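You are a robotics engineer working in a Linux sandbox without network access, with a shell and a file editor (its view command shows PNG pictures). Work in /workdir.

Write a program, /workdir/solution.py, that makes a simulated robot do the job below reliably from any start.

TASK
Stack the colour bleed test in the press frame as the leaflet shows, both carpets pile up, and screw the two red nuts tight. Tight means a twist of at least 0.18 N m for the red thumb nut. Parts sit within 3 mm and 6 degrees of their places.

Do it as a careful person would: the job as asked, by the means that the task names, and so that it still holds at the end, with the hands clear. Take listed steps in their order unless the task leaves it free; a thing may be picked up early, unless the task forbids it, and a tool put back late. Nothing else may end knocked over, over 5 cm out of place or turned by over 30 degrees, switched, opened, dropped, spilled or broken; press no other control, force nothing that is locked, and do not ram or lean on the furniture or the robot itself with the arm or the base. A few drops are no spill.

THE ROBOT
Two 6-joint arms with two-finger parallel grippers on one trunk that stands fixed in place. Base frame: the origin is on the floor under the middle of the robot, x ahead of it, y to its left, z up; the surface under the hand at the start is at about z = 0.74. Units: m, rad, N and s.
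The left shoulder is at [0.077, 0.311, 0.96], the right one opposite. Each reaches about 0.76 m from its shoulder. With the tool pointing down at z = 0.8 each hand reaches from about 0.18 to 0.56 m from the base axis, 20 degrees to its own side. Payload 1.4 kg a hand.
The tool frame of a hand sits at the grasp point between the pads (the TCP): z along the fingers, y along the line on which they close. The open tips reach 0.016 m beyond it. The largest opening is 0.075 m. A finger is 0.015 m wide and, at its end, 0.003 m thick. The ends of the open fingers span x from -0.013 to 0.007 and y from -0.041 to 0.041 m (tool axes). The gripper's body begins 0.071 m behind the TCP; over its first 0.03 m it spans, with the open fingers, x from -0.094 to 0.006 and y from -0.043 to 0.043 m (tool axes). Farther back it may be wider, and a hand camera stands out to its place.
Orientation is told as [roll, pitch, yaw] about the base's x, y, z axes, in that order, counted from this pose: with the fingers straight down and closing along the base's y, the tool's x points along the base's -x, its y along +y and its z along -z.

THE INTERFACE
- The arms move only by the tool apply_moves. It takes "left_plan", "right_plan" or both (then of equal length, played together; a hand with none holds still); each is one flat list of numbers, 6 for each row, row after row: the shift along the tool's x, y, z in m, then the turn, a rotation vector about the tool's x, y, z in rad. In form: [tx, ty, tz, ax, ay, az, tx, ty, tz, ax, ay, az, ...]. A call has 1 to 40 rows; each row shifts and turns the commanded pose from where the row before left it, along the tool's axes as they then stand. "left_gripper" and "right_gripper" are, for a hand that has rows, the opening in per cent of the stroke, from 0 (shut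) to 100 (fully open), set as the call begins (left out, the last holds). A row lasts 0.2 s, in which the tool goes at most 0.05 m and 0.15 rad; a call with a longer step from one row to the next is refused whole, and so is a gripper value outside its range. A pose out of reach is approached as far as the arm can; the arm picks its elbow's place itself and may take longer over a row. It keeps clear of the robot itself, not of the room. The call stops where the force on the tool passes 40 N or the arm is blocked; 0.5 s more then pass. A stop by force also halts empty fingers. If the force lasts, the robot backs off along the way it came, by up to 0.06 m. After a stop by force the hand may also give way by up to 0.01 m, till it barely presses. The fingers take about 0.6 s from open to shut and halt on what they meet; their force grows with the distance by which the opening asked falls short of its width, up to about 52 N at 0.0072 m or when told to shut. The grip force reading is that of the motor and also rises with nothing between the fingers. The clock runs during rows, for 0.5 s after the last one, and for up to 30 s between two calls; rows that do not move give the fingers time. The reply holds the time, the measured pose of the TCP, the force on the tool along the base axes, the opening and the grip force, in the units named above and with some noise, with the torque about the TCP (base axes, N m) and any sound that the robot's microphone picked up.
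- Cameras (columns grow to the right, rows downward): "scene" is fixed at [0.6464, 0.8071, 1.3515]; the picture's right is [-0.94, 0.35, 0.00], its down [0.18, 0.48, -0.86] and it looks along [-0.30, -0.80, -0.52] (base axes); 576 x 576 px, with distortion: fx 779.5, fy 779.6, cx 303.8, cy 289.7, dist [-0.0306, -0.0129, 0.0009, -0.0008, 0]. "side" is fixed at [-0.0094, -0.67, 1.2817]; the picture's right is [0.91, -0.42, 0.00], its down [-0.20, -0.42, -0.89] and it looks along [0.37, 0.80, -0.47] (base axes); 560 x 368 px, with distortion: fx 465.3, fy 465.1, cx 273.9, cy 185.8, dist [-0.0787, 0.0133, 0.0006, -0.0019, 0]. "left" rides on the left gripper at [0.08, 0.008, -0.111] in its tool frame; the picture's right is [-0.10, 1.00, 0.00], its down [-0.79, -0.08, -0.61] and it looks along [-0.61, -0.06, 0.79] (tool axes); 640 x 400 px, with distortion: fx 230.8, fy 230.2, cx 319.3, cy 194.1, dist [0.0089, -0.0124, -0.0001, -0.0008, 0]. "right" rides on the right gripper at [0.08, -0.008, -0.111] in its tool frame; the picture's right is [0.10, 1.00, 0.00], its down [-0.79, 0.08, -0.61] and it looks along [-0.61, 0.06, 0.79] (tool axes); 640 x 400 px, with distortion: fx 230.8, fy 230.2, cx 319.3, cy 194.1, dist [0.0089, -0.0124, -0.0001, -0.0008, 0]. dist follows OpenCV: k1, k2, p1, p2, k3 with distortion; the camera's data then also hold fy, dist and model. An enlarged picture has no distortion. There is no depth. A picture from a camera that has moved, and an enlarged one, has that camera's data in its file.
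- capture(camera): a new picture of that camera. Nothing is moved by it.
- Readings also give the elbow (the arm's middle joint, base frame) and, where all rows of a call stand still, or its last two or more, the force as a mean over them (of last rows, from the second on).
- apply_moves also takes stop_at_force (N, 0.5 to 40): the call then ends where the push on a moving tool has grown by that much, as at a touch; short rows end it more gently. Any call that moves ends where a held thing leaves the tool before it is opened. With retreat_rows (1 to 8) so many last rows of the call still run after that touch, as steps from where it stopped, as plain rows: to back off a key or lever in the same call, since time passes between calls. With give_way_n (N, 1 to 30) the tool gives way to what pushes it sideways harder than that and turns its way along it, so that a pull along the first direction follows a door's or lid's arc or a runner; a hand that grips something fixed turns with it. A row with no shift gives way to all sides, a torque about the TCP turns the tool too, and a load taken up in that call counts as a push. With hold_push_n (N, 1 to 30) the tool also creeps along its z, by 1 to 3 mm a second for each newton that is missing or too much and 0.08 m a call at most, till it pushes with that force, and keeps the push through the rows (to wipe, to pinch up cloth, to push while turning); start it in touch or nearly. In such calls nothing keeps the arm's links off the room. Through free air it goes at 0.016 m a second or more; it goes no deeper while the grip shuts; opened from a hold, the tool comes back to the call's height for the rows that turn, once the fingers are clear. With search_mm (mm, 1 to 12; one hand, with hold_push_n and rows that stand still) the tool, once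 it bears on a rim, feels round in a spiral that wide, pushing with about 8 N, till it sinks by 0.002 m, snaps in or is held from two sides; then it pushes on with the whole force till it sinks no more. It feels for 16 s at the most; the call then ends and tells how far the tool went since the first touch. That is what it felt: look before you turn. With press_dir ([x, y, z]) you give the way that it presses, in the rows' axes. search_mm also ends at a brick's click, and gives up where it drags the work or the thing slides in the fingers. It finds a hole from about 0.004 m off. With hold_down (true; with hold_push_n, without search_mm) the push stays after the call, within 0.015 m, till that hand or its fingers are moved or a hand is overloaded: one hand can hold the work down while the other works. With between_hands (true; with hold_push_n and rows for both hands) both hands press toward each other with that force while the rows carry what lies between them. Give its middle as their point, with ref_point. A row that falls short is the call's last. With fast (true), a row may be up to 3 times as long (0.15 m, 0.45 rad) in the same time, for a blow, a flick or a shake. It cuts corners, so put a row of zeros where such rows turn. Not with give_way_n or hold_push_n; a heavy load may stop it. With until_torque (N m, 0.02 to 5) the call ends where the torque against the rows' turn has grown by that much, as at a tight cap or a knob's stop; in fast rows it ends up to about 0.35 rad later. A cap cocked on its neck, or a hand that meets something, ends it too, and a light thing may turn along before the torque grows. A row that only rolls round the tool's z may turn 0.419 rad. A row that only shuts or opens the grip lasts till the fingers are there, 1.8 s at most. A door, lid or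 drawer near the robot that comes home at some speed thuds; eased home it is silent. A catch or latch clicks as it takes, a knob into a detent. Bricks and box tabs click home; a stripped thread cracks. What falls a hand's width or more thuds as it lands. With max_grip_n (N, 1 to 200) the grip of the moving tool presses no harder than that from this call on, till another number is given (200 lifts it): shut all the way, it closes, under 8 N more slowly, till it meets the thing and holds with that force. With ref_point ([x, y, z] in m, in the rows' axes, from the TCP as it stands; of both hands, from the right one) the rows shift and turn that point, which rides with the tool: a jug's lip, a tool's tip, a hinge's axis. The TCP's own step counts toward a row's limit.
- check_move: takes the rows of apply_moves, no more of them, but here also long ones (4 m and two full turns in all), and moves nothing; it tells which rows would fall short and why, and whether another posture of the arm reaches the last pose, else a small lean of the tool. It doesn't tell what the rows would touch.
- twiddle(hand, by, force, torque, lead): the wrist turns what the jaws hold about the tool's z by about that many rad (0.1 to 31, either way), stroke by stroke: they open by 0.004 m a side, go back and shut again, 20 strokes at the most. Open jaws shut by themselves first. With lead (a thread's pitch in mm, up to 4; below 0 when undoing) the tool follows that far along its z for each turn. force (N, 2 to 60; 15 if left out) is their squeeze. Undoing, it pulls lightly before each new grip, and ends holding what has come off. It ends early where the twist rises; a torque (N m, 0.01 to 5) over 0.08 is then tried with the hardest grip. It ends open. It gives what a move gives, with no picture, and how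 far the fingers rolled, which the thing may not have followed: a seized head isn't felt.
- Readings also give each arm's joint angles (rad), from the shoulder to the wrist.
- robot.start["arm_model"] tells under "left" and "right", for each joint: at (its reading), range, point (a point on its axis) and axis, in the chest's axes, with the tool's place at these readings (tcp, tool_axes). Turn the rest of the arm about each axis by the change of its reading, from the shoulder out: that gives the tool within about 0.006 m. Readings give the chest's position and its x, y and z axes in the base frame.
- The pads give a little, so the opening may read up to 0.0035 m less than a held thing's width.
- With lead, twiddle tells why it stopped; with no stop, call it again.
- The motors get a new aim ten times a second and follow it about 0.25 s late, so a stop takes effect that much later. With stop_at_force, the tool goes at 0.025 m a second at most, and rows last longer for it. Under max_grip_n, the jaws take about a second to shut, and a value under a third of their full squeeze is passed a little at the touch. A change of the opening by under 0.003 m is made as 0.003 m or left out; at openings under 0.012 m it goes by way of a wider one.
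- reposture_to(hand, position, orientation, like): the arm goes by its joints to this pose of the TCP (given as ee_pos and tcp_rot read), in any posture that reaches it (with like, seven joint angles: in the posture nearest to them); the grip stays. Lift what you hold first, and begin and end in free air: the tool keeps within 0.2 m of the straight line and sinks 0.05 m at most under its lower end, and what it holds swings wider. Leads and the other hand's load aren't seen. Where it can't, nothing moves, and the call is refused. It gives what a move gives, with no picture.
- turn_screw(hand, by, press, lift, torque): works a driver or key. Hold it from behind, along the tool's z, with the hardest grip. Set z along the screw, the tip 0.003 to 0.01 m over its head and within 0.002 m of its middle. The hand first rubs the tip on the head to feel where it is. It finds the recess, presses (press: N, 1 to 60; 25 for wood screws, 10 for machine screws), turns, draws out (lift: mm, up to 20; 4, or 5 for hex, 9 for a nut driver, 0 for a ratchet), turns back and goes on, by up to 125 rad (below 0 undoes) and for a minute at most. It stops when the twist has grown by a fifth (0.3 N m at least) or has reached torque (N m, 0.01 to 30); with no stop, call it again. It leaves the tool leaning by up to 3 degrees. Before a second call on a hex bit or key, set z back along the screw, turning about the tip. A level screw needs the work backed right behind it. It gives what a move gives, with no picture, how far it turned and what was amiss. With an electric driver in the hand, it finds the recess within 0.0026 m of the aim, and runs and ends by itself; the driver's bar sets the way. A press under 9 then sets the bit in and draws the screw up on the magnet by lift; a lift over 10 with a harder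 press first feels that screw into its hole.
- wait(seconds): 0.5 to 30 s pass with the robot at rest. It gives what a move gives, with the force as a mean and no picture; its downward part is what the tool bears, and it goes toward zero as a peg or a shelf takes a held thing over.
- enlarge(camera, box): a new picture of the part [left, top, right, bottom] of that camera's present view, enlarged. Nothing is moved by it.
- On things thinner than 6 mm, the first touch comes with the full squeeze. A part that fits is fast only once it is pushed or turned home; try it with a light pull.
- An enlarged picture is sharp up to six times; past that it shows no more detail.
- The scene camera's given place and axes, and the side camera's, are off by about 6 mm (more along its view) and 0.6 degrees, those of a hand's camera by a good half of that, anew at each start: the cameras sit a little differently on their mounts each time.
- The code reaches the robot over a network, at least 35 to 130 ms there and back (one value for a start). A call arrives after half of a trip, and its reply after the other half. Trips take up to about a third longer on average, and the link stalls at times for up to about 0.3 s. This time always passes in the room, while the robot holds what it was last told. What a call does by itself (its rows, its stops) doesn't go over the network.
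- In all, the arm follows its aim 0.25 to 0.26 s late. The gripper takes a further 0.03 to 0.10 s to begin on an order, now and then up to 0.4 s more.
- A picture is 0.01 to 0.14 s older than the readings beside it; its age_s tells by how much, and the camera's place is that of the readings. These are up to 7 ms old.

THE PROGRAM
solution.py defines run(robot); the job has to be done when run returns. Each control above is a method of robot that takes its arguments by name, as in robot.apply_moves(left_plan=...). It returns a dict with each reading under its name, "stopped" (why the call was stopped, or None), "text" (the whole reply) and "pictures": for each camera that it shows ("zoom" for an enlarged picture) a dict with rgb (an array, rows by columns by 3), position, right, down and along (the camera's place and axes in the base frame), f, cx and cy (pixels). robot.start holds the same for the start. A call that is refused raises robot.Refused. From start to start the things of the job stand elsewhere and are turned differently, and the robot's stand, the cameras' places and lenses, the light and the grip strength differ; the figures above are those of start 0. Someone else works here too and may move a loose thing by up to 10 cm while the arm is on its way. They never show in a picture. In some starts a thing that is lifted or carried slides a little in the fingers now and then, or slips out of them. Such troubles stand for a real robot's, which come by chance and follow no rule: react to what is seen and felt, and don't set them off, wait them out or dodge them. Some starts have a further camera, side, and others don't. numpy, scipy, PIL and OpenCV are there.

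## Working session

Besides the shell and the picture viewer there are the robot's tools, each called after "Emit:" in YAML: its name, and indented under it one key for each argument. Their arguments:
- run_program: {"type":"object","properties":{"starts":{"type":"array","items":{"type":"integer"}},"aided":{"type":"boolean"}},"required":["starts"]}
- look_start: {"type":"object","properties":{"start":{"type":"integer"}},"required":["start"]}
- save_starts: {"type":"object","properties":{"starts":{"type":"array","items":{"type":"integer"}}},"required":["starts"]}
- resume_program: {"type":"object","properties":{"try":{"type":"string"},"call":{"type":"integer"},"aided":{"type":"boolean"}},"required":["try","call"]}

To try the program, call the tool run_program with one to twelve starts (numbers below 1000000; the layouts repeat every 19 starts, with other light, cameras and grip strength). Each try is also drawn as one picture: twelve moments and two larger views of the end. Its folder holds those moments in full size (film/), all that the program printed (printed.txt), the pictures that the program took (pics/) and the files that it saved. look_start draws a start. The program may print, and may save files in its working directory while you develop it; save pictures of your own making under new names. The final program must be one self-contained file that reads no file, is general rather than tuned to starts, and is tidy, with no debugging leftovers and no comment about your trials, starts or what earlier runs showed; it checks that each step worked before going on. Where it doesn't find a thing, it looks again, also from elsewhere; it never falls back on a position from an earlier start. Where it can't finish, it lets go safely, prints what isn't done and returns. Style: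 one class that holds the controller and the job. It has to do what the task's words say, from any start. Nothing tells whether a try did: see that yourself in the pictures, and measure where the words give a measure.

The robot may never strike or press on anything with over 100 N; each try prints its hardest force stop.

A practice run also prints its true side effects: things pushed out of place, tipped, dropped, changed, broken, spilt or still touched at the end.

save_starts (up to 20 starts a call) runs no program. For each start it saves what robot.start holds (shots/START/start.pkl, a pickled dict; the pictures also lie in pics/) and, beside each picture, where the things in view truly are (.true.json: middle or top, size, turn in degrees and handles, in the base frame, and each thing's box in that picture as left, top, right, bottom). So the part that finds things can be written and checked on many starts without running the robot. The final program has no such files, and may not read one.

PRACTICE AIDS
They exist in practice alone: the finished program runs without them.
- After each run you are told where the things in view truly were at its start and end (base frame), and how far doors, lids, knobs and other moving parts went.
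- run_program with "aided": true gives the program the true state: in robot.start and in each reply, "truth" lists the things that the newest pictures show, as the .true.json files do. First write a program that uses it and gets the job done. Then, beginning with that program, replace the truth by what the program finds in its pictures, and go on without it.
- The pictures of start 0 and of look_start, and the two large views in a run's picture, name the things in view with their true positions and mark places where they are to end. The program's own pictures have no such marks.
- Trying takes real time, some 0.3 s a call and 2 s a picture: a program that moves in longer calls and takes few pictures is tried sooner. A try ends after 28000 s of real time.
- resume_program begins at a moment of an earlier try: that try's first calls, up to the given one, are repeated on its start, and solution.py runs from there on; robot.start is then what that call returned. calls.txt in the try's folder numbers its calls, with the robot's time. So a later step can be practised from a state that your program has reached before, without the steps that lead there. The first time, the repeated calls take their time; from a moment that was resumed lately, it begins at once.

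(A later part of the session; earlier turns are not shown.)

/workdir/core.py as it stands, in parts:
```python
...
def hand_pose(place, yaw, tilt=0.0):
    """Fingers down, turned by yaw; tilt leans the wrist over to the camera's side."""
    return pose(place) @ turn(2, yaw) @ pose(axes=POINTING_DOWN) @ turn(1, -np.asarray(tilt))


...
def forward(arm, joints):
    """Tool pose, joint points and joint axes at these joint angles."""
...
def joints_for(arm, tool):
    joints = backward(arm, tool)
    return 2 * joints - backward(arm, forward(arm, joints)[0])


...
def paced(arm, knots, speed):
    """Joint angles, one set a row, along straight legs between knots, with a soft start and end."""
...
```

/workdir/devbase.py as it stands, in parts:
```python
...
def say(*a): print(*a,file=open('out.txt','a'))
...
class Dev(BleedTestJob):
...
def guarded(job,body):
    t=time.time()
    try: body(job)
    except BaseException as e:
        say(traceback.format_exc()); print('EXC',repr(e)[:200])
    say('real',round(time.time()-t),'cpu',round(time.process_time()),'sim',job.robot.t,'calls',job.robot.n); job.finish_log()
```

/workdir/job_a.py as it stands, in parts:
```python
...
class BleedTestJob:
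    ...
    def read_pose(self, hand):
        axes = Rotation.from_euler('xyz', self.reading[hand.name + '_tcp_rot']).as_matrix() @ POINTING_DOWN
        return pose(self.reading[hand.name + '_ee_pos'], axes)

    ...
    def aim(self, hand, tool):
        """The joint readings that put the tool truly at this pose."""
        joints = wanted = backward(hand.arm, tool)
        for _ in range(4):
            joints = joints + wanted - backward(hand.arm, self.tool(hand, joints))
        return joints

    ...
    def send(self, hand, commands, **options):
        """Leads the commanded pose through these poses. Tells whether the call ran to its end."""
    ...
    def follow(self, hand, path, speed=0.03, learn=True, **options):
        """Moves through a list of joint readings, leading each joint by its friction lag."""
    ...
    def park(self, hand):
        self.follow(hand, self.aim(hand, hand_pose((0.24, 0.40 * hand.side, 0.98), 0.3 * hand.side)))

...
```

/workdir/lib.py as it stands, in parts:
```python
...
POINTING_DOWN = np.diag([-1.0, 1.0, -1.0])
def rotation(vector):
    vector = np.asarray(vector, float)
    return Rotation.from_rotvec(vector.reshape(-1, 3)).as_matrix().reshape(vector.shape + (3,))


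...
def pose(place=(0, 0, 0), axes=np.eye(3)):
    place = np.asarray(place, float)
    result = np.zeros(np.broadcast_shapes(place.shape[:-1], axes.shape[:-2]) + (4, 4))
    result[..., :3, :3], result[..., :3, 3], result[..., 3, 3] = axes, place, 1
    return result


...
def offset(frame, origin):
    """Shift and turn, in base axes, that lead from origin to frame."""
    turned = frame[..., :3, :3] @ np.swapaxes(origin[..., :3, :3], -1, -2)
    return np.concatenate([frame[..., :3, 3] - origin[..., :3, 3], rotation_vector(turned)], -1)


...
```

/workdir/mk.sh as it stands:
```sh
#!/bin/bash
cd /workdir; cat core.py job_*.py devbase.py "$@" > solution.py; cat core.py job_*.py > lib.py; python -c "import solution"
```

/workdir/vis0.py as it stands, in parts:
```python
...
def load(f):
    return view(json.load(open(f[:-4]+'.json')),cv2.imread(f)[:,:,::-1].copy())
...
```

```bash
cd /workdir; cat runs/006_start0/out.txt | cut -c1-170; for s in 2 12 15; do echo $s; grep -v "^servo\|^frame l\|^frame r" runs/006_start$s/out.txt | cut -c1-200 | tail -18; done; ls -la --time-style=full-iso runs/006_start*/out.txt
```

```text
frame left 4 0.86 [  7.1 -25.4   4.6 -62.5 -39.2 102.7] drift [-0.1  0.  -0.1 -0.2 -1.9 -1.1] bias [-3.5 -3.9 10.1 -0.6 -1.4 -5.1]
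   fingers [-3.6 -2.7 -2.4] 0.84
frame left 7 0.87 [ -7.6   1.    1.4 -14.6   9.4   1.9] drift [-1.3 -0.2 -0.1  0.7 -2.6 -2.7] bias [ 0.  -0.9 -2.  -1.2  1.2 -1.6]
   fingers [-3.5 -2.7 -2.4] 0.84
frame left 10 0.86 [-0.5 -3.2  0.5 -6.9  4.4 -3.5] drift [-0.8  1.   0.4 -0.5 -2.5 -0.2] bias [-1.4  5.7 -4.7  6.6  3.9 -1.6]
   fingers [-3.6 -2.7 -2.4] 0.81
frame left 13 0.86 [-1.   1.6 -0.3 -6.4 -3.2  1.1] drift [-0.9  2.1  0.1 -3.  -2.3  1.9] bias [ 0.5  0.3 -1.2 -3.6 -0.8  1. ]
   fingers [-3.7 -2.7 -2.5] 0.83
frame left 16 0.86 [-0.6  0.7 -0.2  6.5  0.8 -1.2] drift [-0.5  1.4  0.4 -3.2 -2.1  1.2] bias [-3.9  2.7 -4.   2.3  0.2  1.2]
   fingers [-3.6 -2.7 -2.4] 0.83
frame left 19 0.81 [ 1.6 -1.6  1.6 -2.1 -8.8 -0.6] drift [-0.5  1.1 -0.1  0.5 -0.9  2.1] bias [ 0.2  1.1 -2.9 -1.3  0.9 -2.5]
frame left 21 0.79 [  0.8  -0.4   1.    8.9 -11.5   2.7] drift [ 0.2  0.5  0.1  0.3 -0.2 -0.5] bias [-5.5 -0.3  2.7 -2.3 -3.1 -1.5]
frame left 23 0.85 [ 0.9  0.7 -0.4 -0.7 -1.8  3.9] drift [ 0.7  0.1  0.2  0.7  1.  -0. ] bias [0.  1.1 0.3 0.4 2.2 2.6]
frame left 25 0.86 [-0.5 -0.1 -0.3 -1.5  7.   1.6] drift [1.3 0.4 0.1 0.8 1.6 0.1] bias [-0.8  6.4  0.9  3.1 -1.9 -0.4]
frame left 27 0.85 [-0.9  0.1  0.5 -4.4 10.3 -1.3] drift [ 0.6  0.   0.4  1.5 -1.1  0.6] bias [ 0.9  4.3 -2.7  2.4 -0.7 -2.2]
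servo 0 [-31.4  -9.2  -1.4  15.4 -19.2 -24. ] [-27.6 -13.9  -2.4  13.  -10.8 -19.4] [-1.   0.7 -2.1]
servo 0 [-3.7  4.7  1.7  1.9 -8.4 -4.5] [ -2.4   8.9   5.3   6.7 -11.1  -7.8] [ 2.7 -0.5  2.1]
servo 0 [-1.3 -2.7 -4.3 -4.9  2.7  3.2] [ -5.5  -2.6 -10.9  -7.5   1.    6.9] [-3.3  0.5 -1.7]
servo 0 [ 4.1 -1.1  7.7  3.2  1.6 -2.9] [ 8.4 -5.5 13.7  4.7  4.4 -3.9] [ 2.2 -1.2  0.5]
servo 1 [-1.6 -1.4 -2.7 -0.5  0.2  5.1] [-6.3 -2.5 -3.7 -7.8 -3.2  3.3] [-2.4  1.2 -1.1]
servo 1 [1.9 1.1 2.  7.8 3.9 2.5] [ 6.6  3.3  5.1 13.2  2.3  3.4] [ 3.  -0.6  1.5]
servo 1 [-1.9 -1.  -4.1 -5.9  1.3 -0.8] [ -6.5  -1.9 -18.   -3.3   2.2  -4.8] [-4.3  1.3 -3.9]
servo 1 [ 1.9  0.1 15.  -2.2 -1.   3.2] [ 6.3 -2.5 28.4 -6.  -6.1  3.4] [ 3.9 -0.4  2.9]
servo 2 [ 14.4 -10.1  22.4 -20.5  13.1  12.8] [ 12.1  -6.   18.6 -17.3  11.5  18.4] [-0.2 -0.4  0.5]
servo 2 [ 2.3 -4.1  3.8 -3.2  1.1 -5.4] [  1.8  -6.1   7.3  -6.6   6.1 -11.9] [-0.6 -1.   0.2]
servo 2 [ 0.5  1.9 -3.5  3.3 -4.9  5.6] [  4.7   4.  -12.9   9.1  -2.2  13.6] [-0.7  1.9 -2.3]
servo 2 [-4.2 -0.6 10.5 -6.4 -2.5 -7.2] [ -5.7  -2.1  10.8  -6.   -5.5 -10.7] [0.7 0.7 0.1]
servo 3 [-2.   4.3 -6.7  9.  -3.8 13.9] [-6.2  2.6 -4.1  6.1 -4.1 14.4] [-1.1 -1.1 -0.5]
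servo 3 [ 4.2  2.5 -1.4  2.4  0.3  0.3] [ 7.7  3.8 -3.2  1.4 -2.3  1.9] [-0.2  1.  -0. ]
servo 3 [-0.7 -1.3  1.8  0.9  2.6 -1.6] [-2.9 -0.7  3.3  7.9  5.4 -4.1] [ 1.8 -1.8  1. ]
servo 3 [ 0.2 -0.8 -2.4 -7.  -3.2  1.7] [ -2.4  -3.6  -3.7 -15.1  -7.3   4.9] [-2.4  1.6 -1.3]
frame right 55 0.86 [ 15.2 -17.2   2.8 -34.7   8.1  37. ] drift [0.4 0.1 0.5 0.4 0.  0. ] bias [-1.1  4.2 -2.6  6.   0.7 -2.4]
   fingers [-4.5 -0.8 -0.8] 0.83
frame right 58 0.86 [-0.1  3.2  0.8  6.6  3.4  3.7] drift [-0.2  0.4 -0.5 -0.6  1.6 -2.2] bias [ -1.1  10.3 -16.4  10.5  -0.4   1.7]
   fingers [-4.6 -0.8 -0.7] 0.84
frame right 61 0.87 [-1.6  3.6  0.2  2.3  6.5  0.2] drift [-0.2  0.   0.1 -1.3  0.  -2.1] bias [ -1.9   5.7 -10.6   6.8  -0.9  -5.2]
   fingers [-4.6 -0.8 -0.7] 0.84
frame right 64 0.85 [ 3.6  0.5  1.9  7.9 -0.2 -6.8] drift [-0.9 -0.3 -0.6 -1.3  1.1 -1.4] bias [ 1.1  1.4 -3.7  1.   2.1  0.3]
   fingers [-4.6 -0.8 -0.7] 0.83
frame right 67 0.85 [-0.1  0.6  0.5 -1.7  0.5  0.1] drift [-0.1 -0.4 -0.4 -1.8  2.  -1.6] bias [ -2.    8.4 -12.    7.2   1.6   0.8]
   fingers [-4.6 -0.8 -0.6] 0.84
frame right 70 0.83 [-0.7 -0.4 -0.3  6.7  4.6 -3.1] drift [-0.4  0.2 -0.  -2.9  0.6 -0.4] bias [ 2.   2.1 -7.3  8.2  6.2 -0.9]
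frame right 72 0.8 [-0.3  0.4 -0.1  5.  -0.4 -0.4] drift [ 0.   0.1  0.4 -0.4 -1.3  0.5] bias [-0.1  2.9 -3.5  3.8  3.8 -1.6]
frame right 74 0.84 [ 0.1  0.1 -0.2  1.6  1.   2.4] drift [ 0.7 -0.1  0.2 -0.6 -0.5 -1.6] bias [-0.3  6.3 -9.7  9.9  0.6  5.7]
frame right 76 0.86 [-0.3 -0.8 -1.1 -2.7  9.   2.7] drift [ 0.6 -0.5  0.3 -0.6 -0.1 -1. ] bias [ 2.4  0.9 -0.3  1.3  1.4  5. ]
frame right 78 0.86 [ 0.2  0.5 -0.6 -0.5  4.8  1.3] drift [ 0.4  0.1  0.4 -0.4 -0.1 -1. ] bias [ -1.8   6.9 -17.3  18.6  -0.4  -1.9]
skip 0.29 0.0 [0.8291 0.6615 1.0697 1.5178 1.5493 0.3281]
servo 0 [ 14.4  44.5 -83.6  57.1  10.5  13.7] [ 14.7  46.4 -88.1  59.4   9.9  14.1] [-1.6  0.7 -0.5]
servo 0 [ 4.  -2.7  5.8 -2.7  1.   1.5] [ 5.7 -1.2  7.2 -7.3  3.7  1.9] [-0.1 -0.3  1.1]
servo 0 [-1.6 -1.2 -2.7  5.1 -2.7 -0.4] [-4.8 -2.3 -9.3 16.2 -3.9 -0.8] [ 0.5 -0.4 -2.4]
servo 0 [ -1.2   1.5   8.  -11.6   0.8  -0. ] [  0.5   5.8  15.9 -19.3   4.5   0. ] [1.1 0.8 4.1]
servo 1 [ 1.7 -7.8 -8.2  9.  -6.5 -2.1] [  4.2  -5.9 -20.5  17.9  -5.9  -3.9] [-2.  -0.5 -2.9]
servo 1 [ 1.3 -1.2 13.7 -9.4 -1.   0.1] [  1.5  -9.8  26.7 -19.6  -4.2  -1.9] [1.4 0.2 0.3]
servo 1 [ -0.2   8.7 -14.3  10.7   3.2   2.1] [ -3.1   9.4 -16.6  12.3   4.8   3.7] [-0.4 -0.2 -0.4]
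servo 1 [-0.4 -1.4  3.6 -2.2 -1.2  0.2] [-0.6 -0.   0.9 -1.4  0.4  2.4] [-0.4 -0.2 -0.1]
servo 2 [  3.9 -24.4  55.8 -35.8  -5.3   6.3] [  3.2 -20.5  53.  -29.2 -10.9   4.1] [0.5 1.2 0.7]
servo 2 [ 4.1 -3.2  1.9 -6.2  5.2  2.2] [  3.1  -8.7  11.  -13.5   6.9   1.7] [0.2 1.1 0.2]
servo 2 [ 1.5  5.5 -9.1  7.3 -1.3  0.5] [  0.4   8.4 -14.    8.7  -4.   -0.3] [-1.1 -0.6 -0.3]
servo 2 [ 1.1 -3.6  6.2 -2.   2.2  0.7] [ 0.8 -7.1 14.5 -9.5  5.7  1.3] [0.4 1.  0.9]
servo 3 [ -0.8  10.  -18.8  26.4  -9.7 -10.8] [ -2.5  13.5 -29.7  34.1  -8.5  -6.4] [-1.  -1.  -1.5]
servo 3 [-1.  -4.2 12.2 -8.2 -1.7 -6.4] [ -0.3  -7.7  20.6 -14.2  -2.4  -8.7] [1.2 0.2 0.9]
servo 3 [-1.   4.3 -9.8  6.5  0.7  2.3] [ -0.7   8.3 -19.5  15.5   5.3   7.2] [-0.8 -0.3 -0.9]
servo 3 [-1.1 -4.8 11.1 -9.5 -4.1 -2.9] [ -0.   -6.1  15.9 -13.4  -5.9  -7.1] [ 0.9 -0.1  0.8]
left [-29.4  11.4  -2.2  45.7  22.7 -98.5   0.   -0.1   0.2  10.1  26.6   0.7   1.5   0.8  -0.5  -0.2  -0.1   0.5  -0.5  -0.1   0.8  -5.7   8.8   1.1]
right [ 32.8   3.   -7.4 -41.2  -2.5  34.9   0.    0.1   1.6   5.4  11.    0.3   2.2  -0.4  -0.7  -0.3   0.2   1.   -0.5   0.6   0.   -2.5  13.4  -0.9]
frame [0.3826 0.0396 0.739 ] 0.035795119045826246 [0.385, 0.025, 0.783]
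real 102 cpu 5 sim 121.0 calls 102
2
   fingers [-5.5  4.   3.3] 0.82
   fingers [-5.5  4.   3.3] 0.82
   fingers [-5.5  4.   3.3] 0.83
   fingers [-5.5  4.   3.4] 0.8
   fingers [-5.5  4.   3.4] 0.78
skip 0.29 0.0 [0.8627 0.6812 1.0366 1.4891 1.5218 0.2897]
   fingers [-5.3  0.   1.9] 0.81
   fingers [-5.3  0.   1.8] 0.83
   fingers [-5.4  0.   1.8] 0.8
   fingers [-5.4  0.1  1.9] 0.81
   fingers [-5.3  0.1  1.8] 0.83
skip 0.29 0.0 [0.8543 0.677  1.0519 1.5031 1.5356 0.3538]
left [-0.3  8.2  3.9 -0.9 21.5 66.   0.  -1.   2.3 -0.1 10.4  0.   1.2 -1.2  0.3  0.3 -0.3  0.   0.1 -0.3 -0.1  5.5  5.4 -0.1]
right [ 8.   4.7  7.  -8.6 14.   9.4  0.  -0.1 -2.2  7.  11.3  0.2  2.1 -0.1 -0.  -0.3  1.4  0.7 -0.2  0.4 -0.1 -7.9  3.8 -0.8]
frame [ 0.4868 -0.0727  0.7394] 0.009261462389179954 [0.485, -0.075, 0.783]
real 92 cpu 5 sim 105.6 calls 94
12
   fingers [-0.8  1.7  0.6] 0.83
   fingers [-0.8  1.6  0.6] 0.82
   fingers [-0.7  1.6  0.6] 0.77
   fingers [-0.8  1.6  0.4] 0.75
   fingers [-0.7  1.7  0.5] 0.73
   fingers [-0.6  0.  -1.5] 0.79
   fingers [-0.6  0.  -1.4] 0.76
   fingers [-0.6  0.  -1.5] 0.83
   fingers [-0.7 -0.  -1.5] 0.82
   fingers [-0.6  0.  -1.5] 0.83
left [  2.8  25.2 -24.9  79.   33.7 -14.4   0.   -0.3   1.1  14.3   1.7   0.5   2.4   0.8  -0.2  -0.8   0.5   0.4   0.2  -0.5   0.7   3.4   6.2   1.1]
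right [ -3.8   6.8 -38.5  64.    6.6 -10.    0.    0.2   8.6   1.9  17.1  -0.4   2.2   0.4  -0.4  -0.1   2.1   0.7  -0.    0.4   0.1  -2.3  -4.1  -1. ]
frame [ 0.3697 -0.0251  0.7399] -0.0029406922588468953 [0.385, -0.025, 0.783]
real 103 cpu 5 sim 117.7 calls 104
15
   fingers [-1.8  0.8 -3.8] 0.84
   fingers [-1.8  0.8 -3.8] 0.84
   fingers [-1.8  0.8 -3.8] 0.85
   fingers [-1.8  0.8 -3.7] 0.83
   fingers [-1.8  0.8 -3.8] 0.79
skip 0.29 0.0 [0.8616 0.6765 1.0483 1.5002 1.5169 0.3067]
   fingers [ 0.5 -0.4 -5.3] 0.85
   fingers [ 0.5 -0.4 -5.3] 0.84
   fingers [ 0.4 -0.4 -5.2] 0.84
   fingers [ 0.4 -0.4 -5.2] 0.83
   fingers [ 0.4 -0.4 -5.2] 0.82
left [20.9 12.8 -0.8 -7.6 25.2 48.8  0.  -0.7 -0.3 -6.9 -3.5  0.1  1.5 -0.5 -0.3  0.3 -0.9  0.5  0.6 -0.1 -0.2  5.   2.4 -0.4]
right [-19.5  -5.8   6.7  20.1   6.4  36.7   0.    0.9  -0.   -1.5  13.    0.4   1.7   0.6  -0.4   0.4  -0.8   0.4  -0.5   0.2  -0.3  -0.8   0.9  -0. ]
frame [ 0.5346 -0.0326  0.7397] -0.018483623672566722 [0.535, -0.025, 0.783]
real 90 cpu 5 sim 106.6 calls 90
-rw-r--r-- 1 agent agent 6344 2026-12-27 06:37:47.030233922 +0000 runs/006_start0/out.txt
-rw-r--r-- 1 agent agent 6300 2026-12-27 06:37:52.121949243 +0000 runs/006_start12/out.txt
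-rw-r--r-- 1 agent agent 5595 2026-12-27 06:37:39.125133660 +0000 runs/006_start15/out.txt
-rw-r--r-- 1 agent agent 5980 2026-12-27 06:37:40.805332310 +0000 runs/006_start2/out.txt
```

```bash
cd /workdir && cat > e5.py <<'E'
def body(s):
    h=s.hands[1]; G=hand_pose((.40,-.12,.88),1.4,.3); q0=s.aim(h,G)
    def cmd(q,rest=0,speed=.03,tag=''):
        c=forward(h.arm,paced(h.arm,np.array([joints_for(h.arm,h.command),q]),speed))[0]
        s.send(h,np.concatenate([c,np.repeat(c[-1:],rest,0)])); say(tag,s.reading['t'],((q-q0)*1e3).round(1)[:1],((h.joints-q0)*1e3).round(1))
    def wait(t=.5):
        s.reading=s.robot.wait(seconds=t); h.joints=joints_for(h.arm,s.read_pose(h)); say('   wait',s.reading['t'],((h.joints-q0)*1e3).round(1))
    s.park(s.hands[0])
    cmd(q0+.2); cmd(q0,tag='big'); wait(); wait(); wait(); wait(2)
    for k in range(1,9): cmd(q0+k*.002)
    wait(); wait(2)
    for k in range(7,-1,-1): cmd(q0+k*.002)
    wait(); wait(2)
    cmd(q0+.02,tag='step'); wait(); wait(); cmd(q0+.04,tag='step'); wait(); cmd(q0+.02,tag='step'); wait(); cmd(q0,tag='step'); wait()
    cmd(q0+.2); cmd(q0,speed=.008,tag='slow'); wait(); wait()
def run(robot): guarded(Dev(robot),body)
E
./mk.sh e5.py
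```

```text
(no output)
```

Emit:
run_program:
  starts: [0,2]
  aided: true

```text
start 0: the program ran to its end; ended at 53 s after 40 calls; force stops 0; side effects: none; picture: runs/007_start0/film.png
truly, at the start (base frame, m): red carpet specimen middle [0.31, 0.208, 0.757], turned -81.0 degrees; white felt pad middle [0.385, 0.217, 0.755], turned -80.0 degrees; amber divider plate middle [0.418, -0.179, 0.755], turned -95.0 degrees; blue carpet specimen middle [0.343, -0.175, 0.757], turned -91.0 degrees; white felt pad middle [0.459, 0.227, 0.755], turned -85.0 degrees; pressure bar middle [0.217, 0.152, 0.754], turned -86.0 degrees; press load middle [0.219, -0.186, 0.771], turned -147.0 degrees; red thumb nut middle [0.473, 0.011, 0.75], turned 32.0 degrees; red thumb nut middle [0.258, -0.101, 0.75], turned 90.0 degrees; specimen rest middle [0.38, -0.177, 0.746], turned -93.0 degrees; blue tube plug middle [0.226, 0.453, 0.747], turned 1.0 degrees; blue tube plug middle [0.306, 0.453, 0.747], turned 1.0 degrees; press frame middle [0.385, 0.025, 0.783], turned -90.0 degrees; green tube plug middle [0.266, 0.633, 0.747], turned 1.0 degrees; green tube plug middle [0.186, 0.633, 0.747], turned 1.0 degrees; yellow tube plug middle [0.346, 0.633, 0.747], turned 1.0 degrees
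truly, at the end (base frame, m): red carpet specimen middle [0.31, 0.208, 0.757], turned -81.0 degrees; white felt pad middle [0.385, 0.217, 0.755], turned -80.0 degrees; amber divider plate middle [0.418, -0.179, 0.755], turned -95.0 degrees; blue carpet specimen middle [0.343, -0.175, 0.757], turned -91.0 degrees; white felt pad middle [0.459, 0.227, 0.755], turned -85.0 degrees; pressure bar middle [0.217, 0.152, 0.754], turned -86.0 degrees; press load middle [0.219, -0.186, 0.771], turned -147.0 degrees; red thumb nut middle [0.473, 0.011, 0.75], turned 32.0 degrees; red thumb nut middle [0.258, -0.101, 0.75], turned 90.0 degrees; specimen rest middle [0.38, -0.177, 0.746], turned -93.0 degrees; press frame middle [0.385, 0.025, 0.783], turned -90.0 degrees; blue tube plug middle [0.226, 0.453, 0.747], turned 1.0 degrees; blue tube plug middle [0.306, 0.453, 0.747], turned 1.0 degrees; leaflet middle [0.649, -0.053, 0.873], turned -87.0 degrees; specimen rest middle [0.385, 0.217, 0.746], turned -83.0 degrees; green tube plug middle [0.266, 0.633, 0.747], turned 1.0 degrees

start 2: the program ran to its end; ended at 52 s after 40 calls; force stops 0; side effects: none; picture: runs/007_start2/film.png
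truly, at the start (base frame, m): red carpet specimen middle [0.46, 0.141, 0.757], turned -93.0 degrees; white felt pad middle [0.534, 0.134, 0.755], turned -92.0 degrees; amber divider plate middle [0.556, -0.298, 0.755], turned -70.0 degrees; blue carpet specimen middle [0.487, -0.326, 0.757], turned -66.0 degrees; white felt pad middle [0.609, 0.128, 0.755], turned -97.0 degrees; pressure bar middle [0.331, -0.094, 0.754], turned -65.0 degrees; press load middle [0.587, -0.043, 0.771], turned 83.0 degrees; red thumb nut middle [0.364, -0.301, 0.75], turned 0.0 degrees; red thumb nut middle [0.402, -0.225, 0.75], turned 11.0 degrees; press frame middle [0.485, -0.075, 0.783], turned -90.0 degrees; specimen rest middle [0.521, -0.312, 0.746], turned -68.0 degrees; specimen rest middle [0.534, 0.134, 0.746], turned -95.0 degrees; blue tube plug middle [0.326, 0.353, 0.747], turned 1.0 degrees; blue tube plug middle [0.406, 0.353, 0.747], turned 1.0 degrees
truly, at the end (base frame, m): red carpet specimen middle [0.46, 0.141, 0.757], turned -93.0 degrees; white felt pad middle [0.534, 0.134, 0.755], turned -92.0 degrees; amber divider plate middle [0.556, -0.298, 0.755], turned -70.0 degrees; blue carpet specimen middle [0.487, -0.326, 0.757], turned -66.0 degrees; white felt pad middle [0.609, 0.128, 0.755], turned -97.0 degrees; pressure bar middle [0.331, -0.094, 0.754], turned -65.0 degrees; press load middle [0.587, -0.043, 0.771], turned 83.0 degrees; red thumb nut middle [0.364, -0.301, 0.75], turned 0.0 degrees; red thumb nut middle [0.402, -0.225, 0.75], turned 11.0 degrees; press frame middle [0.485, -0.075, 0.783], turned -90.0 degrees; blue tube plug middle [0.326, 0.353, 0.747], turned 1.0 degrees; specimen rest middle [0.521, -0.312, 0.746], turned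 -68.0 degrees; green tube plug middle [0.286, 0.533, 0.747], turned 1.0 degrees; blue tube plug middle [0.406, 0.353, 0.747], turned 1.0 degrees; green tube plug middle [0.366, 0.533, 0.747], turned 1.0 degrees; specimen rest middle [0.534, 0.134, 0.746], turned -95.0 degrees
```

```bash
cd /workdir && paste <(cut -c1-75 runs/007_start0/out.txt) <(cut -c1-75 runs/007_start2/out.txt) | column -t -s$'\t'
```

```text
bash: column: command not found
```

```bash
cd /workdir && paste <(cut -c1-75 runs/007_start0/out.txt) <(cut -c1-75 runs/007_start2/out.txt) | tr -s ' '
```

```text
 5.1 [200.] [195.2 191.8 201.9 199.6 201. 200.8]	 6.6 [200.] [194.8 197.3 202.4 195.1 202. 198.9]
big 7.3 [0.] [ 2.1 5.1 7.2 -0.8 3.9 6. ]	big 8.7 [0.] [2. 9.4 1.3 3.3 2. 5.4]
 wait 8.4 [2.2 5.6 6. 0.3 3.6 4.1]	 wait 9.8 [ 2.4 10.5 0.4 4.2 3.6 5.6]
 wait 9.6 [2.2 5.6 6. 0.3 3.6 4.1]	 wait 10.8 [ 2.3 10.7 -0.3 4.7 3.6 5.5]
 wait 10.7 [2.1 5.9 5.6 0.5 3.5 4. ]	 wait 11.9 [ 2.3 10.7 -0.3 4.7 3.6 5.5]
 wait 13.3 [1.9 6.1 4.8 1. 3.5 3.9]	 wait 14.4 [2. 8.3 2.4 1.5 3.2 5.8]
 14.1 [2.] [3.7 5.5 4.2 0.3 5.1 6.1]	 15.2 [2.] [2.3 8. 1.2 3. 3.3 6. ]
 14.9 [4.] [ 4.9 5.4 6.4 -1.7 4.9 5.2]	 15.9 [4.] [5.6 8.1 0.6 5.6 4.3 6. ]
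 15.8 [6.] [ 2.2 6.6 5.2 11.4 3.8 3.5]	 16.7 [6.] [4.1 7.5 7.5 3.1 3.9 4.6]
 16.6 [8.] [ 7.9 5. 12. 4.8 9.8 6.4]	 17.4 [8.] [ 4. 7.1 5.1 14.2 3.8 4.5]
 17.4 [10.] [ 7.1 6.9 13.2 9. 8. 6.1]	 18.2 [10.] [ 3.6 7.5 9.1 11.6 5. 5.8]
 18.3 [12.] [ 8.5 6.9 14. 8.4 7.9 5.4]	 18.9 [12.] [12.3 10.6 5.1 15.6 12.6 9.7]
 19.1 [14.] [ 9.8 7.3 20.7 7.3 8.3 6.4]	 19.7 [14.] [11.7 7.6 14.6 10. 12. 9.9]
 19.9 [16.] [13.6 8.3 27.3 10. 11.7 8.9]	 20.4 [16.] [12.2 13.1 11.6 19.4 12.9 8.9]
 wait 21.0 [14.2 8.1 26.9 10.5 11.7 9.5]	 wait 21.5 [12.6 13. 12.1 18.9 12.9 9.3]
 wait 23.7 [14.5 8.2 26.6 10.6 11.8 9.8]	 wait 24.0 [12.6 13. 12.1 18.9 12.9 9.3]
 24.5 [14.] [14.6 8.6 22.4 12.6 11.7 15.1]	 24.8 [14.] [13.3 13.4 11.2 19.3 13. 10. ]
 25.3 [12.] [ 9. 11.5 16.2 9.9 10.2 10.9]	 25.5 [12.] [ 9.4 12.6 11.1 15.6 11.5 9. ]
 26.2 [10.] [ 9.3 12.1 11.1 15.1 7.1 9.1]	 26.3 [10.] [ 9.9 12.8 10.4 15.9 11.6 9.5]
 27.0 [8.] [ 9.8 11.7 12.2 11.3 8.3 10.3]	 27.2 [8.] [ 8.6 13.5 8.6 7.8 10. 8.4]
 27.8 [6.] [ 7. 8.1 13.8 1.7 5.8 10. ]	 28.0 [6.] [ 9.4 13.4 -1.1 11.3 12.3 10.5]
 28.6 [4.] [ 7.6 7.9 13.3 1.1 6.9 9. ]	 28.7 [4.] [ 8.7 13. -4. 10.7 11.6 9.7]
 29.5 [2.] [3.4 7.6 6.2 2.7 2.6 6.1]	 29.5 [2.] [ 2. 10.7 -2.1 2.4 1.7 6. ]
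 30.3 [0.] [ 2.3 3.5 3.9 -4. 1.2 6.2]	 30.3 [0.] [ 5.8 6.1 2.9 -4.9 3.2 1.8]
 wait 31.4 [ 2.2 4. 3.6 -3.3 0.6 5.9]	 wait 31.4 [ 2.5 6.9 1.2 -2.3 1.9 1.1]
 wait 34.0 [ 1.8 4.1 3.3 -3.1 0.5 5.5]	 wait 33.9 [ 3.1 5.4 3.1 -4.4 3.2 2. ]
step 34.9 [20.] [16.6 13.5 18.3 16.7 16.9 12.3]	step 34.7 [20.] [17.8 15.5 19.3 11.5 14.4 20.6]
 wait 36.0 [16.1 14.9 17.2 18.2 15.6 11.5]	 wait 35.7 [18.8 15.3 20.9 12.9 14.8 21.1]
 wait 37.1 [16.3 14.5 17.7 18. 15.6 11.6]	 wait 36.8 [18.8 15.3 20.9 12.9 14.8 21.1]
step 38.0 [40.] [39.2 36. 39.9 37.9 37.1 34.5]	step 37.5 [40.] [42.9 38. 39. 36.1 36.9 41.2]
 wait 39.1 [38.6 35.5 40.7 38.5 37.4 36.7]	 wait 38.5 [41.8 36.8 40. 35.3 35.3 40.2]
step 40.0 [20.] [24.6 23.9 32. 18.2 25.1 27.1]	step 39.3 [20.] [27.9 24.3 29.3 20.3 27.7 30.5]
 wait 41.1 [24.7 24.9 29.7 19.5 25.1 27.2]	 wait 40.3 [28.4 25.3 28.2 21.4 29.3 31.8]
step 41.9 [0.] [3.1 3.8 5.9 3.9 4.8 1.8]	step 41.1 [0.] [5.6 4.4 6.1 1. 6.4 4.7]
 wait 43.0 [3.9 3.3 6.4 2.2 6.1 2.9]	 wait 42.1 [2.9 4.6 5.5 1.5 3.8 5.8]
 45.3 [200.] [200.9 193.9 196.4 195.3 198.8 197.5]	 44.3 [200.] [198.4 195.4 194.7 200.7 192.5 194.8]
slow 50.7 [0.] [ 0.5 3.5 5.9 -4.5 0.1 3.2]	slow 49.6 [0.] [ 2.8 6.5 2.1 4. 5.6 -0.2]
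 wait 51.8 [ 0.7 3.2 6.6 -5. 0.1 3.3]	 wait 50.7 [3. 6.4 1.4 4.7 5.7 0. ]
 wait 52.9 [ 0.7 3.2 6.6 -5. 0.1 3.3]	 wait 51.7 [3.6 5. 3.5 2.3 7. 0.9]
real 32 cpu 1 sim 52.9 calls 40	real 32 cpu 1 sim 51.7 calls 40
```

```bash
cd /workdir && cat > t9.py <<'E'
import pickle,sys
from lib import *
np.set_printoptions(precision=1,suppress=True,linewidth=200)
def rpose(r,h): return pose(r[h+'_ee_pos'],Rotation.from_euler('xyz',r[h+'_tcp_rot']).as_matrix()@POINTING_DOWN)
for s in(0,2):
    L=pickle.load(open(f'runs/007_start{s}/log.pkl','rb')); st=pickle.load(open(f'shots/{s}/start.pkl','rb')); C=rpose(st,'right')
    for n,k,r in L[1:30]:
        for row in np.reshape(k.get('right_plan',[]),(-1,6)): C=C@pose(row[:3],rotation(row[3:]))
        print(n[:4],offset(rpose(r,'right'),C)*1e3,np.array(r['right_force']),np.array(r['left_ee_pos'])*1e3,r['left_tcp_rot'])
E
python t9.py
```

```text
appl [ 1.2 -0.7  1.6  3.2 -6.  -5.1] [ 1.1 -0.5  0.8] [239.5 399.1 979.4] [0.0, 0.005, 0.298]
appl [-2.6 -1.  -3.7 -8.4 10.2 -4.4] [-1.5 -0.6 -1. ] [239.5 399.1 979.4] [0.0, 0.005, 0.298]
wait [-2.5 -0.9 -3.6 -8.4 10.2 -2.4] [-0.5 -0.8 -0.6] [239.5 399.1 979.4] [0.0, 0.005, 0.298]
wait [-2.5 -0.9 -3.6 -8.4 10.2 -2.4] [-0.3  0.7  0.2] [239.5 399.  979.4] [0.0, 0.005, 0.298]
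wait [-2.4 -0.9 -3.6 -8.4 10.2 -2.4] [-0.5 -0.1 -0.3] [239.5 399.  979.4] [0.0, 0.005, 0.298]
wait [-2.3 -0.9 -3.5 -8.4 10.2 -2.4] [-0.7 -0.3 -0.7] [239.4 399.  979.3] [0.0, 0.005, 0.298]
appl [-0.8 -0.1 -1.8 -4.3  3.3 -2.7] [1.4 1.3 0.8] [239.4 399.  979.3] [0.0, 0.005, 0.298]
appl [ 0.3  0.4 -1.   0.1 -1.7 -0.4] [1.2 0.2 0.2] [239.4 399.  979.3] [0.0, 0.005, 0.298]
appl [-0.4 -1.5 -0.1 -0.5  4.9 -1.1] [ 3.   0.9 -0.5] [239.4 398.9 979.3] [0.0, 0.005, 0.298]
appl [-0.  -0.5  0.1 -0.7 -3.1  1.1] [-0.5  0.3  0.1] [239.4 399.  979.3] [0.0, 0.005, 0.298]
appl [ 0.  -0.9  0.3  2.  -0.9  1.2] [-1.5 -1.6  0.1] [239.4 399.  979.3] [0.0, 0.005, 0.298]
appl [ 1.2 -0.3  1.4  6.5 -5.8  3.4] [ 0.8 -0.4  0.7] [239.4 399.  979.3] [0.0, 0.005, 0.298]
appl [ 0.6 -0.6  0.8  7.9 -5.3  4. ] [1.3 0.  0.5] [239.4 399.  979.3] [0.0, 0.005, 0.298]
appl [-1.  -0.9  0.   4.8 -1.9  5. ] [-3.1 -1.1 -0.9] [239.4 398.9 979.3] [0.0, 0.005, 0.298]
wait [-1.1 -0.7  0.2  4.8 -1.9  5. ] [-0.6 -0.1  0.2] [239.4 398.9 979.3] [0.0, 0.005, 0.298]
wait [-1.1 -0.6  0.2  4.8 -1.9  5. ] [-0.8 -1.3  0.1] [239.3 398.9 979.3] [0.0, 0.005, 0.298]
appl [-2.1 -0.4 -0.1  1.3  2.8 -0.2] [-3.9 -2.   0.4] [239.3 398.9 979.3] [0.0, 0.005, 0.298]
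appl [-0.3 -1.1 -0.8  0.8  2.  -1.7] [-3.9 -1.2 -0.6] [239.3 398.9 979.3] [0.0, 0.005, 0.298]
appl [-1.7 -0.6 -1.1 -1.4  8.5  0.6] [-0.5  0.6 -0.3] [239.3 398.9 979.3] [0.0, 0.005, 0.298]
appl [-2.6 -0.6 -2.4 -5.4 10.4 -0.4] [-1.3 -0.4 -0.5] [239.3 398.9 979.3] [0.0, 0.005, 0.298]
appl [-1.9 -0.4 -2.7 -2.3  6.2 -2.8] [ 0.4 -0.3 -0.5] [239.3 398.9 979.3] [0.0, 0.005, 0.298]
appl [-3.  -0.4 -3.7 -7.1  9.3 -1.6] [-0.5 -0.4 -0.3] [239.3 398.9 979.3] [0.0, 0.005, 0.298]
appl [-2.2 -0.5 -3.1 -5.1 10.3 -2.7] [-1.4  0.  -1.4] [239.3 398.9 979.3] [0.0, 0.005, 0.298]
appl [-1.1  0.4 -2.2 -2.3  4.3 -3.8] [ 2.8  1.7 -0.5] [239.3 398.9 979.3] [0.0, 0.005, 0.298]
wait [-1.2  0.4 -2.3 -2.1  5.2 -3.5] [ 0.8 -0.3 -0.6] [239.3 398.9 979.2] [0.0, 0.005, 0.298]
wait [-1.1  0.3 -2.3 -2.1  5.2 -3.5] [ 0.6  0.3 -0.2] [239.3 398.8 979.2] [0.0, 0.005, 0.298]
appl [  2.4   0.2   2.7   8.1 -10.6   4.4] [1.8 1.4 0.8] [239.3 398.8 979.2] [0.0, 0.005, 0.298]
wait [ 2.3  0.2  2.5  8.4 -8.7  4.9] [ 0.4 -0.2  1.1] [239.3 398.8 979.2] [0.0, 0.005, 0.298]
wait [ 2.2  0.2  2.5  8.4 -8.7  4.9] [-0.4 -1.1  0.8] [239.3 398.8 979.2] [0.0, 0.005, 0.298]
appl [ 1.4 -1.  -0.2  2.2 -5.  -3.4] [0.1 0.1 0. ] [238.6 401.1 978.7] [0.007, 0.0, 0.295]
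appl [-2.2 -0.5 -3.8 -7.9 13.  -3.5] [-0.7 -0.5 -1.6] [238.5 401.1 978.7] [0.007, 0.0, 0.297]
wait [-2.2 -0.6 -4.  -9.8 13.4 -3.5] [-0.8  0.1 -0.7] [238.5 401.1 978.7] [0.007, 0.0, 0.297]
wait [-2.1 -0.6 -3.9 -9.8 13.4 -3.5] [ 0.6  0.3 -0.1] [238.5 401.1 978.7] [0.007, 0.0, 0.297]
wait [-2.1 -0.6 -3.9 -9.8 13.4 -3.5] [-0.8  0.7 -0.3] [238.5 401.1 978.6] [0.007, 0.0, 0.297]
wait [-2.  -0.6 -3.7 -8.2 11.2 -4.1] [ 0.5 -0.1  0.1] [238.5 401.1 978.6] [0.007, 0.0, 0.297]
appl [-0.6 -0.3 -2.  -3.8  6.1 -3.8] [ 0.2  0.8 -0.9] [238.5 401.1 978.6] [0.007, 0.0, 0.297]
appl [-0.   0.7 -0.6 -1.2  2.4 -0.3] [4.6 1.3 0. ] [238.4 401.1 978.6] [0.007, 0.0, 0.297]
appl [ 0.3 -0.3 -0.9  1.7  0.6 -0.2] [0.8 1.3 0.5] [238.5 401.1 978.6] [0.007, 0.0, 0.297]
appl [ 0.1 -1.   1.   2.5  3.1 -0. ] [ 1.2  0.5 -0.1] [238.4 401.1 978.6] [0.007, 0.0, 0.297]
appl [ 1.  -1.3  1.1  5.1 -0.5 -1.5] [-4.6 -1.8 -0.7] [238.4 401.1 978.6] [0.007, 0.0, 0.297]
appl [ 1.4  0.7  2.2  1.6 -5.   2.5] [-1.2 -2.5  0.2] [238.4 401.1 978.6] [0.007, 0.0, 0.297]
appl [ 1.6  0.1  2.2  6.3 -8.9  1.9] [1.5 1.6 1. ] [238.4 401.1 978.6] [0.007, 0.0, 0.297]
appl [ 1.5 -0.4  2.1  4.5 -3.9  3.5] [-0.4  0.   0.3] [238.4 401.1 978.6] [0.007, 0.0, 0.297]
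wait [ 1.4 -0.3  2.   4.5 -3.9  3.5] [-0.3 -0.1  1. ] [238.4 401.1 978.6] [0.007, 0.0, 0.297]
wait [ 1.4 -0.3  2.   4.5 -3.9  3.5] [-0.4 -0.7 -0.4] [238.4 401.2 978.6] [0.007, 0.0, 0.297]
appl [-0.1 -0.3  0.9 -0.1  1.   3.3] [ 1.3 -0.3  0.3] [238.4 401.2 978.6] [0.007, 0.0, 0.297]
appl [-0.  -1.1 -0.  -1.2  2.4  0.3] [-0.1  0.4 -0.1] [238.4 401.2 978.6] [0.007, 0.0, 0.297]
appl [-1.5 -1.1 -1.2 -5.6  7.3  0.1] [-1.3 -0.4 -1.4] [238.3 401.2 978.6] [0.007, 0.0, 0.297]
appl [-0.5 -0.4 -2.1 -4.4  4.4 -0. ] [-1.7 -0.5 -0.9] [238.3 401.2 978.6] [0.007, 0.0, 0.297]
appl [ 0.   0.4 -1.  -7.9  3.3 -1.9] [-2.5 -0.8 -0.4] [238.3 401.2 978.6] [0.007, 0.0, 0.297]
appl [-0.3  0.6 -1.3 -9.9  4.9 -2. ] [-3.4 -0.8 -1.2] [238.3 401.2 978.6] [0.007, 0.0, 0.297]
appl [ 0.2  0.3 -2.1 -1.8  5.8 -3.8] [0.9 0.9 0.3] [238.3 401.2 978.6] [0.007, 0.0, 0.297]
appl [-1.1  1.4 -2.9 -4.6  2.7  3.6] [-3.3 -1.1 -1. ] [238.3 401.2 978.6] [0.007, 0.0, 0.297]
wait [-0.7  0.4 -2.8 -4.3  4.6  1.2] [ 0.1  0.4 -0.4] [238.3 401.2 978.6] [0.007, 0.0, 0.297]
wait [-0.7  0.4 -2.7 -4.6  2.7  0.6] [-0.2 -0.3 -0.1] [238.3 401.2 978.6] [0.007, 0.0, 0.297]
appl [ 2.3  1.4  1.8 11.3 -9.3 -2.1] [0.3 0.2 1.5] [238.3 401.2 978.6] [0.007, 0.0, 0.297]
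wait [ 1.4  1.3  1.5  9.7 -7.  -1.6] [0.2 0.6 0.8] [238.3 401.2 978.6] [0.007, 0.0, 0.297]
wait [ 1.4  1.3  1.5  9.7 -7.  -1.6] [ 0.8 -0.2  1.4] [238.3 401.2 978.6] [0.007, 0.0, 0.297]
```

```bash
cd /workdir && cat > e5.py <<'E'
def body(s):
    h=s.hands[1]; G=hand_pose((.40,-.12,.88),1.4,.3); q0=s.aim(h,G)
    s.follow(h,q0+.1); s.follow(h,q0); C=h.command.copy(); r0=np.array(s.reading['right_joint angles'])[[0,1,3,4,5,6]]
    def go(steps,tag,**k):
        P=[h.command]
        for d in steps: P.append(pose(d)@P[-1])
        s.send(h,np.array(P[1:]),**k); say(tag,s.reading['t'],(offset(s.read_pose(h),h.command)*1e3).round(1),((np.array(s.reading['right_joint angles'])[[0,1,3,4,5,6]]-r0)*1e3).round())
    Z=[0,0,0]
    for k in range(5): go([Z],'zero')
    for k in range(4): go([Z]*5,'zero5')
    for k in range(6): go([[0,0,1e-5]],'tiny')
    for k in range(4): go([[0,0,1e-5]]*6,'tiny6')
    for k in range(8): go([[0,0,-.002]],'down')
    for k in range(6): go([[0,0,-.002],Z,Z,Z],'down+z')
    for k in range(6): go([[0,0,-.0004]]*5,'down5')
    for k in range(4): go([[0,0,-.002]],'downF',stop_at_force=30)
def run(robot): guarded(Dev(robot),body)
E
./mk.sh e5.py
```

```text
(no output)
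```

Emit:
run_program:
  starts: [2]
  aided: true

```text
start 2: the program ran to its end; ended at 53 s after 45 calls; force stops 0; side effects: none; picture: runs/008_start2/film.png
truly, at the start (base frame, m): red carpet specimen middle [0.46, 0.141, 0.757], turned -93.0 degrees; white felt pad middle [0.534, 0.134, 0.755], turned -92.0 degrees; amber divider plate middle [0.556, -0.298, 0.755], turned -70.0 degrees; blue carpet specimen middle [0.487, -0.326, 0.757], turned -66.0 degrees; white felt pad middle [0.609, 0.128, 0.755], turned -97.0 degrees; pressure bar middle [0.331, -0.094, 0.754], turned -65.0 degrees; press load middle [0.587, -0.043, 0.771], turned 83.0 degrees; red thumb nut middle [0.364, -0.301, 0.75], turned 0.0 degrees; red thumb nut middle [0.402, -0.225, 0.75], turned 11.0 degrees; press frame middle [0.485, -0.075, 0.783], turned -90.0 degrees; specimen rest middle [0.521, -0.312, 0.746], turned -68.0 degrees; specimen rest middle [0.534, 0.134, 0.746], turned -95.0 degrees; blue tube plug middle [0.326, 0.353, 0.747], turned 1.0 degrees; blue tube plug middle [0.406, 0.353, 0.747], turned 1.0 degrees
truly, at the end (base frame, m): red carpet specimen middle [0.46, 0.141, 0.757], turned -93.0 degrees; white felt pad middle [0.534, 0.134, 0.755], turned -92.0 degrees; amber divider plate middle [0.556, -0.298, 0.755], turned -70.0 degrees; blue carpet specimen middle [0.487, -0.326, 0.757], turned -66.0 degrees; white felt pad middle [0.609, 0.128, 0.755], turned -97.0 degrees; pressure bar middle [0.331, -0.094, 0.754], turned -65.0 degrees; press load middle [0.587, -0.043, 0.771], turned 83.0 degrees; red thumb nut middle [0.364, -0.301, 0.75], turned 0.0 degrees; red thumb nut middle [0.402, -0.225, 0.75], turned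 11.0 degrees; press frame middle [0.485, -0.075, 0.783], turned -90.0 degrees; specimen rest middle [0.521, -0.312, 0.746], turned -68.0 degrees; specimen rest middle [0.534, 0.134, 0.746], turned -95.0 degrees; blue tube plug middle [0.326, 0.353, 0.747], turned 1.0 degrees; blue tube plug middle [0.406, 0.353, 0.747], turned 1.0 degrees; leaflet middle [0.783, -0.099, 0.873], turned -85.0 degrees
```

```bash
cd /workdir && cat runs/008_start2/out.txt | tr -s ' '
```

```text
zero 5.9 [-1.3 -1.7 -3.8 -6.8 12.4 -5.1] [0. 2. 0. 0. 0. 0.]
zero 6.7 [-1.3 -1.7 -3.8 -7.1 10.5 -5.7] [0. 2. 0. 0. 0. 0.]
zero 7.4 [-1.2 -1.7 -3.7 -7.1 10.5 -5.7] [0. 2. 0. 0. 0. 0.]
zero 8.2 [-1.2 -1.7 -3.7 -7.1 10.5 -5.7] [ 0. 2. -2. 0. 0. 0.]
zero 8.9 [-1.2 -1.7 -3.7 -7.1 10.5 -5.7] [ 0. 2. -2. 0. 0. 0.]
zero5 10.5 [-1.1 -1.7 -3.6 -7.1 10.5 -5.7] [ 0. 2. -2. 0. 0. 0.]
zero5 12.0 [-1.1 -1.7 -3.5 -7.1 10.5 -5.7] [ 0. 2. -2. 0. 0. 0.]
zero5 13.6 [-1. -1.7 -3.5 -7.1 10.5 -5.7] [ 0. 2. -2. 0. 0. 0.]
zero5 15.1 [-1. -1.7 -3.4 -5.2 10.2 -5.7] [ 0. 2. -2. 0. 0. 0.]
tiny 15.9 [-0.9 -1.7 -3.4 -5.2 10.2 -5.7] [ 0. 2. -2. 0. 0. 0.]
tiny 16.6 [-0.9 -1.7 -3.4 -5.2 10.2 -5.7] [ 0. 2. -2. 0. 0. 0.]
tiny 17.4 [-0.9 -1.7 -3.4 -5.2 10.2 -5.7] [ 0. 2. -2. 0. 0. 0.]
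tiny 18.2 [-0.9 -1.7 -3.4 -5.2 10.2 -5.7] [ 0. 2. -2. 0. 0. 0.]
tiny 18.9 [-0.8 -1.9 -3.2 -5.2 10.2 -5.7] [ 0. 2. -2. 0. 0. 0.]
tiny 19.7 [-0.8 -1.8 -3.2 -5.2 10.2 -5.7] [ 0. 2. -2. 0. 0. 0.]
tiny6 21.4 [-0.8 -1.8 -3.1 -5.2 10.2 -5.7] [ 0. 2. -2. 0. 0. 0.]
tiny6 23.2 [-0.7 -1.8 -3.2 -5.3 9.2 -6. ] [ 0. 2. -2. 0. 0. 0.]
tiny6 24.9 [-0.7 -1.8 -3.2 -5.3 9.2 -6. ] [ 0. 0. -2. 0. 0. 0.]
tiny6 26.7 [-0.6 -1.8 -3.1 -5.3 9.2 -6. ] [ 0. 0. -2. 0. 0. 0.]
down 27.4 [ 0.6 -1.3 -0.9 -3.4 3.1 -3.9] [ 0. 0. -2. -7. 0. -2.]
down 28.2 [ 0.5 -0.8 -0.8 -1.4 2.8 -3.9] [ 0. 2. 3. -14. 0. 0.]
down 28.9 [ 0.8 -0.9 0.3 -1.7 0.9 -4.5] [ 0. 0. 9. -21. 0. 0.]
down 29.7 [ 0.6 0.1 1.5 -0.2 -2.3 -2.4] [ 1. 2. 12. -28. 0. 0.]
down 30.4 [-0. -0.6 1.4 0.1 -0.4 -1.8] [ 1. 0. 21. -37. 0. 0.]
down 31.2 [ 0.8 0.1 2.5 1.5 -4.5 -3.1] [ 1. 3. 23. -42. 0. 0.]
down 31.9 [ 1.2 -0. 1.9 1.4 -4.5 -5.1] [ 1. 9. 24. -49. 0. 0.]
down 32.7 [ 1. 0.1 2.7 1.5 -4.5 -3.1] [ 1. 9. 30. -56. 0. 0.]
down+z 34.0 [ 1.9 0.6 2.9 2.3 -5.6 -2.4] [ 1. 12. 33. -65. 0. 0.]
down+z 35.4 [ 1.2 0.6 3. 2.3 -5.6 -1.4] [ 3. 14. 38. -70. 0. 0.]
down+z 36.7 [ 1.6 0.3 2.8 0.5 -4.3 -3. ] [ 1. 17. 44. -77. 0. 0.]
down+z 38.1 [ 1.4 0.4 3.5 2.1 -6.5 -3.7] [ 1. 17. 47. -84. 0. 0.]
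down+z 39.4 [ 1.4 0.8 1.7 1.8 -2.6 -2.4] [ 3. 26. 51. -93. 0. 0.]
down+z 40.8 [ 1.2 0.7 1.6 1.8 -2.6 -2.4] [ 3. 28. 58. -99. 0. 0.]
down5 42.4 [ 1.6 -0. 2.7 1.4 -4.5 -5.1] [ 1. 30. 59. -105. 0. 0.]
down5 43.9 [ 1.6 0.4 2.2 2.3 -5.6 -3.4] [ 1. 31. 66. -115. 0. 0.]
down5 45.5 [ 2. 1.3 1.4 1.5 -4.5 -2.1] [ 3. 38. 66. -122. 0. 0.]
down5 47.0 [ 1.5 1. 1.8 -0.2 -2.3 -2.4] [ 3. 42. 70. -126. 0. 0.]
down5 48.5 [ 2. 1.4 2.6 2.3 -5.6 -1.4] [ 3. 44. 73. -134. 0. 0.]
down5 50.1 [ 2.2 1.8 3.1 2.3 -5.6 -1.4] [ 3. 45. 77. -141. 0. 0.]
downF 50.9 [ 2.6 1.1 2.9 2.3 -5.6 -3.4] [ 1. 51. 79. -147. 0. 0.]
downF 51.6 [ 2.8 1.5 2.9 0.5 -4.3 -3. ] [ 3. 54. 82. -154. 0. 0.]
downF 52.4 [ 2.5 1.3 2.7 0.5 -4.3 -3. ] [ 1. 57. 85. -161. 0. 0.]
downF 53.1 [ 3.3 1.6 3.6 2.3 -5.6 -3.4] [ 3. 59. 87. -166. 0. 0.]
real 34 cpu 1 sim 53.1 calls 45
```

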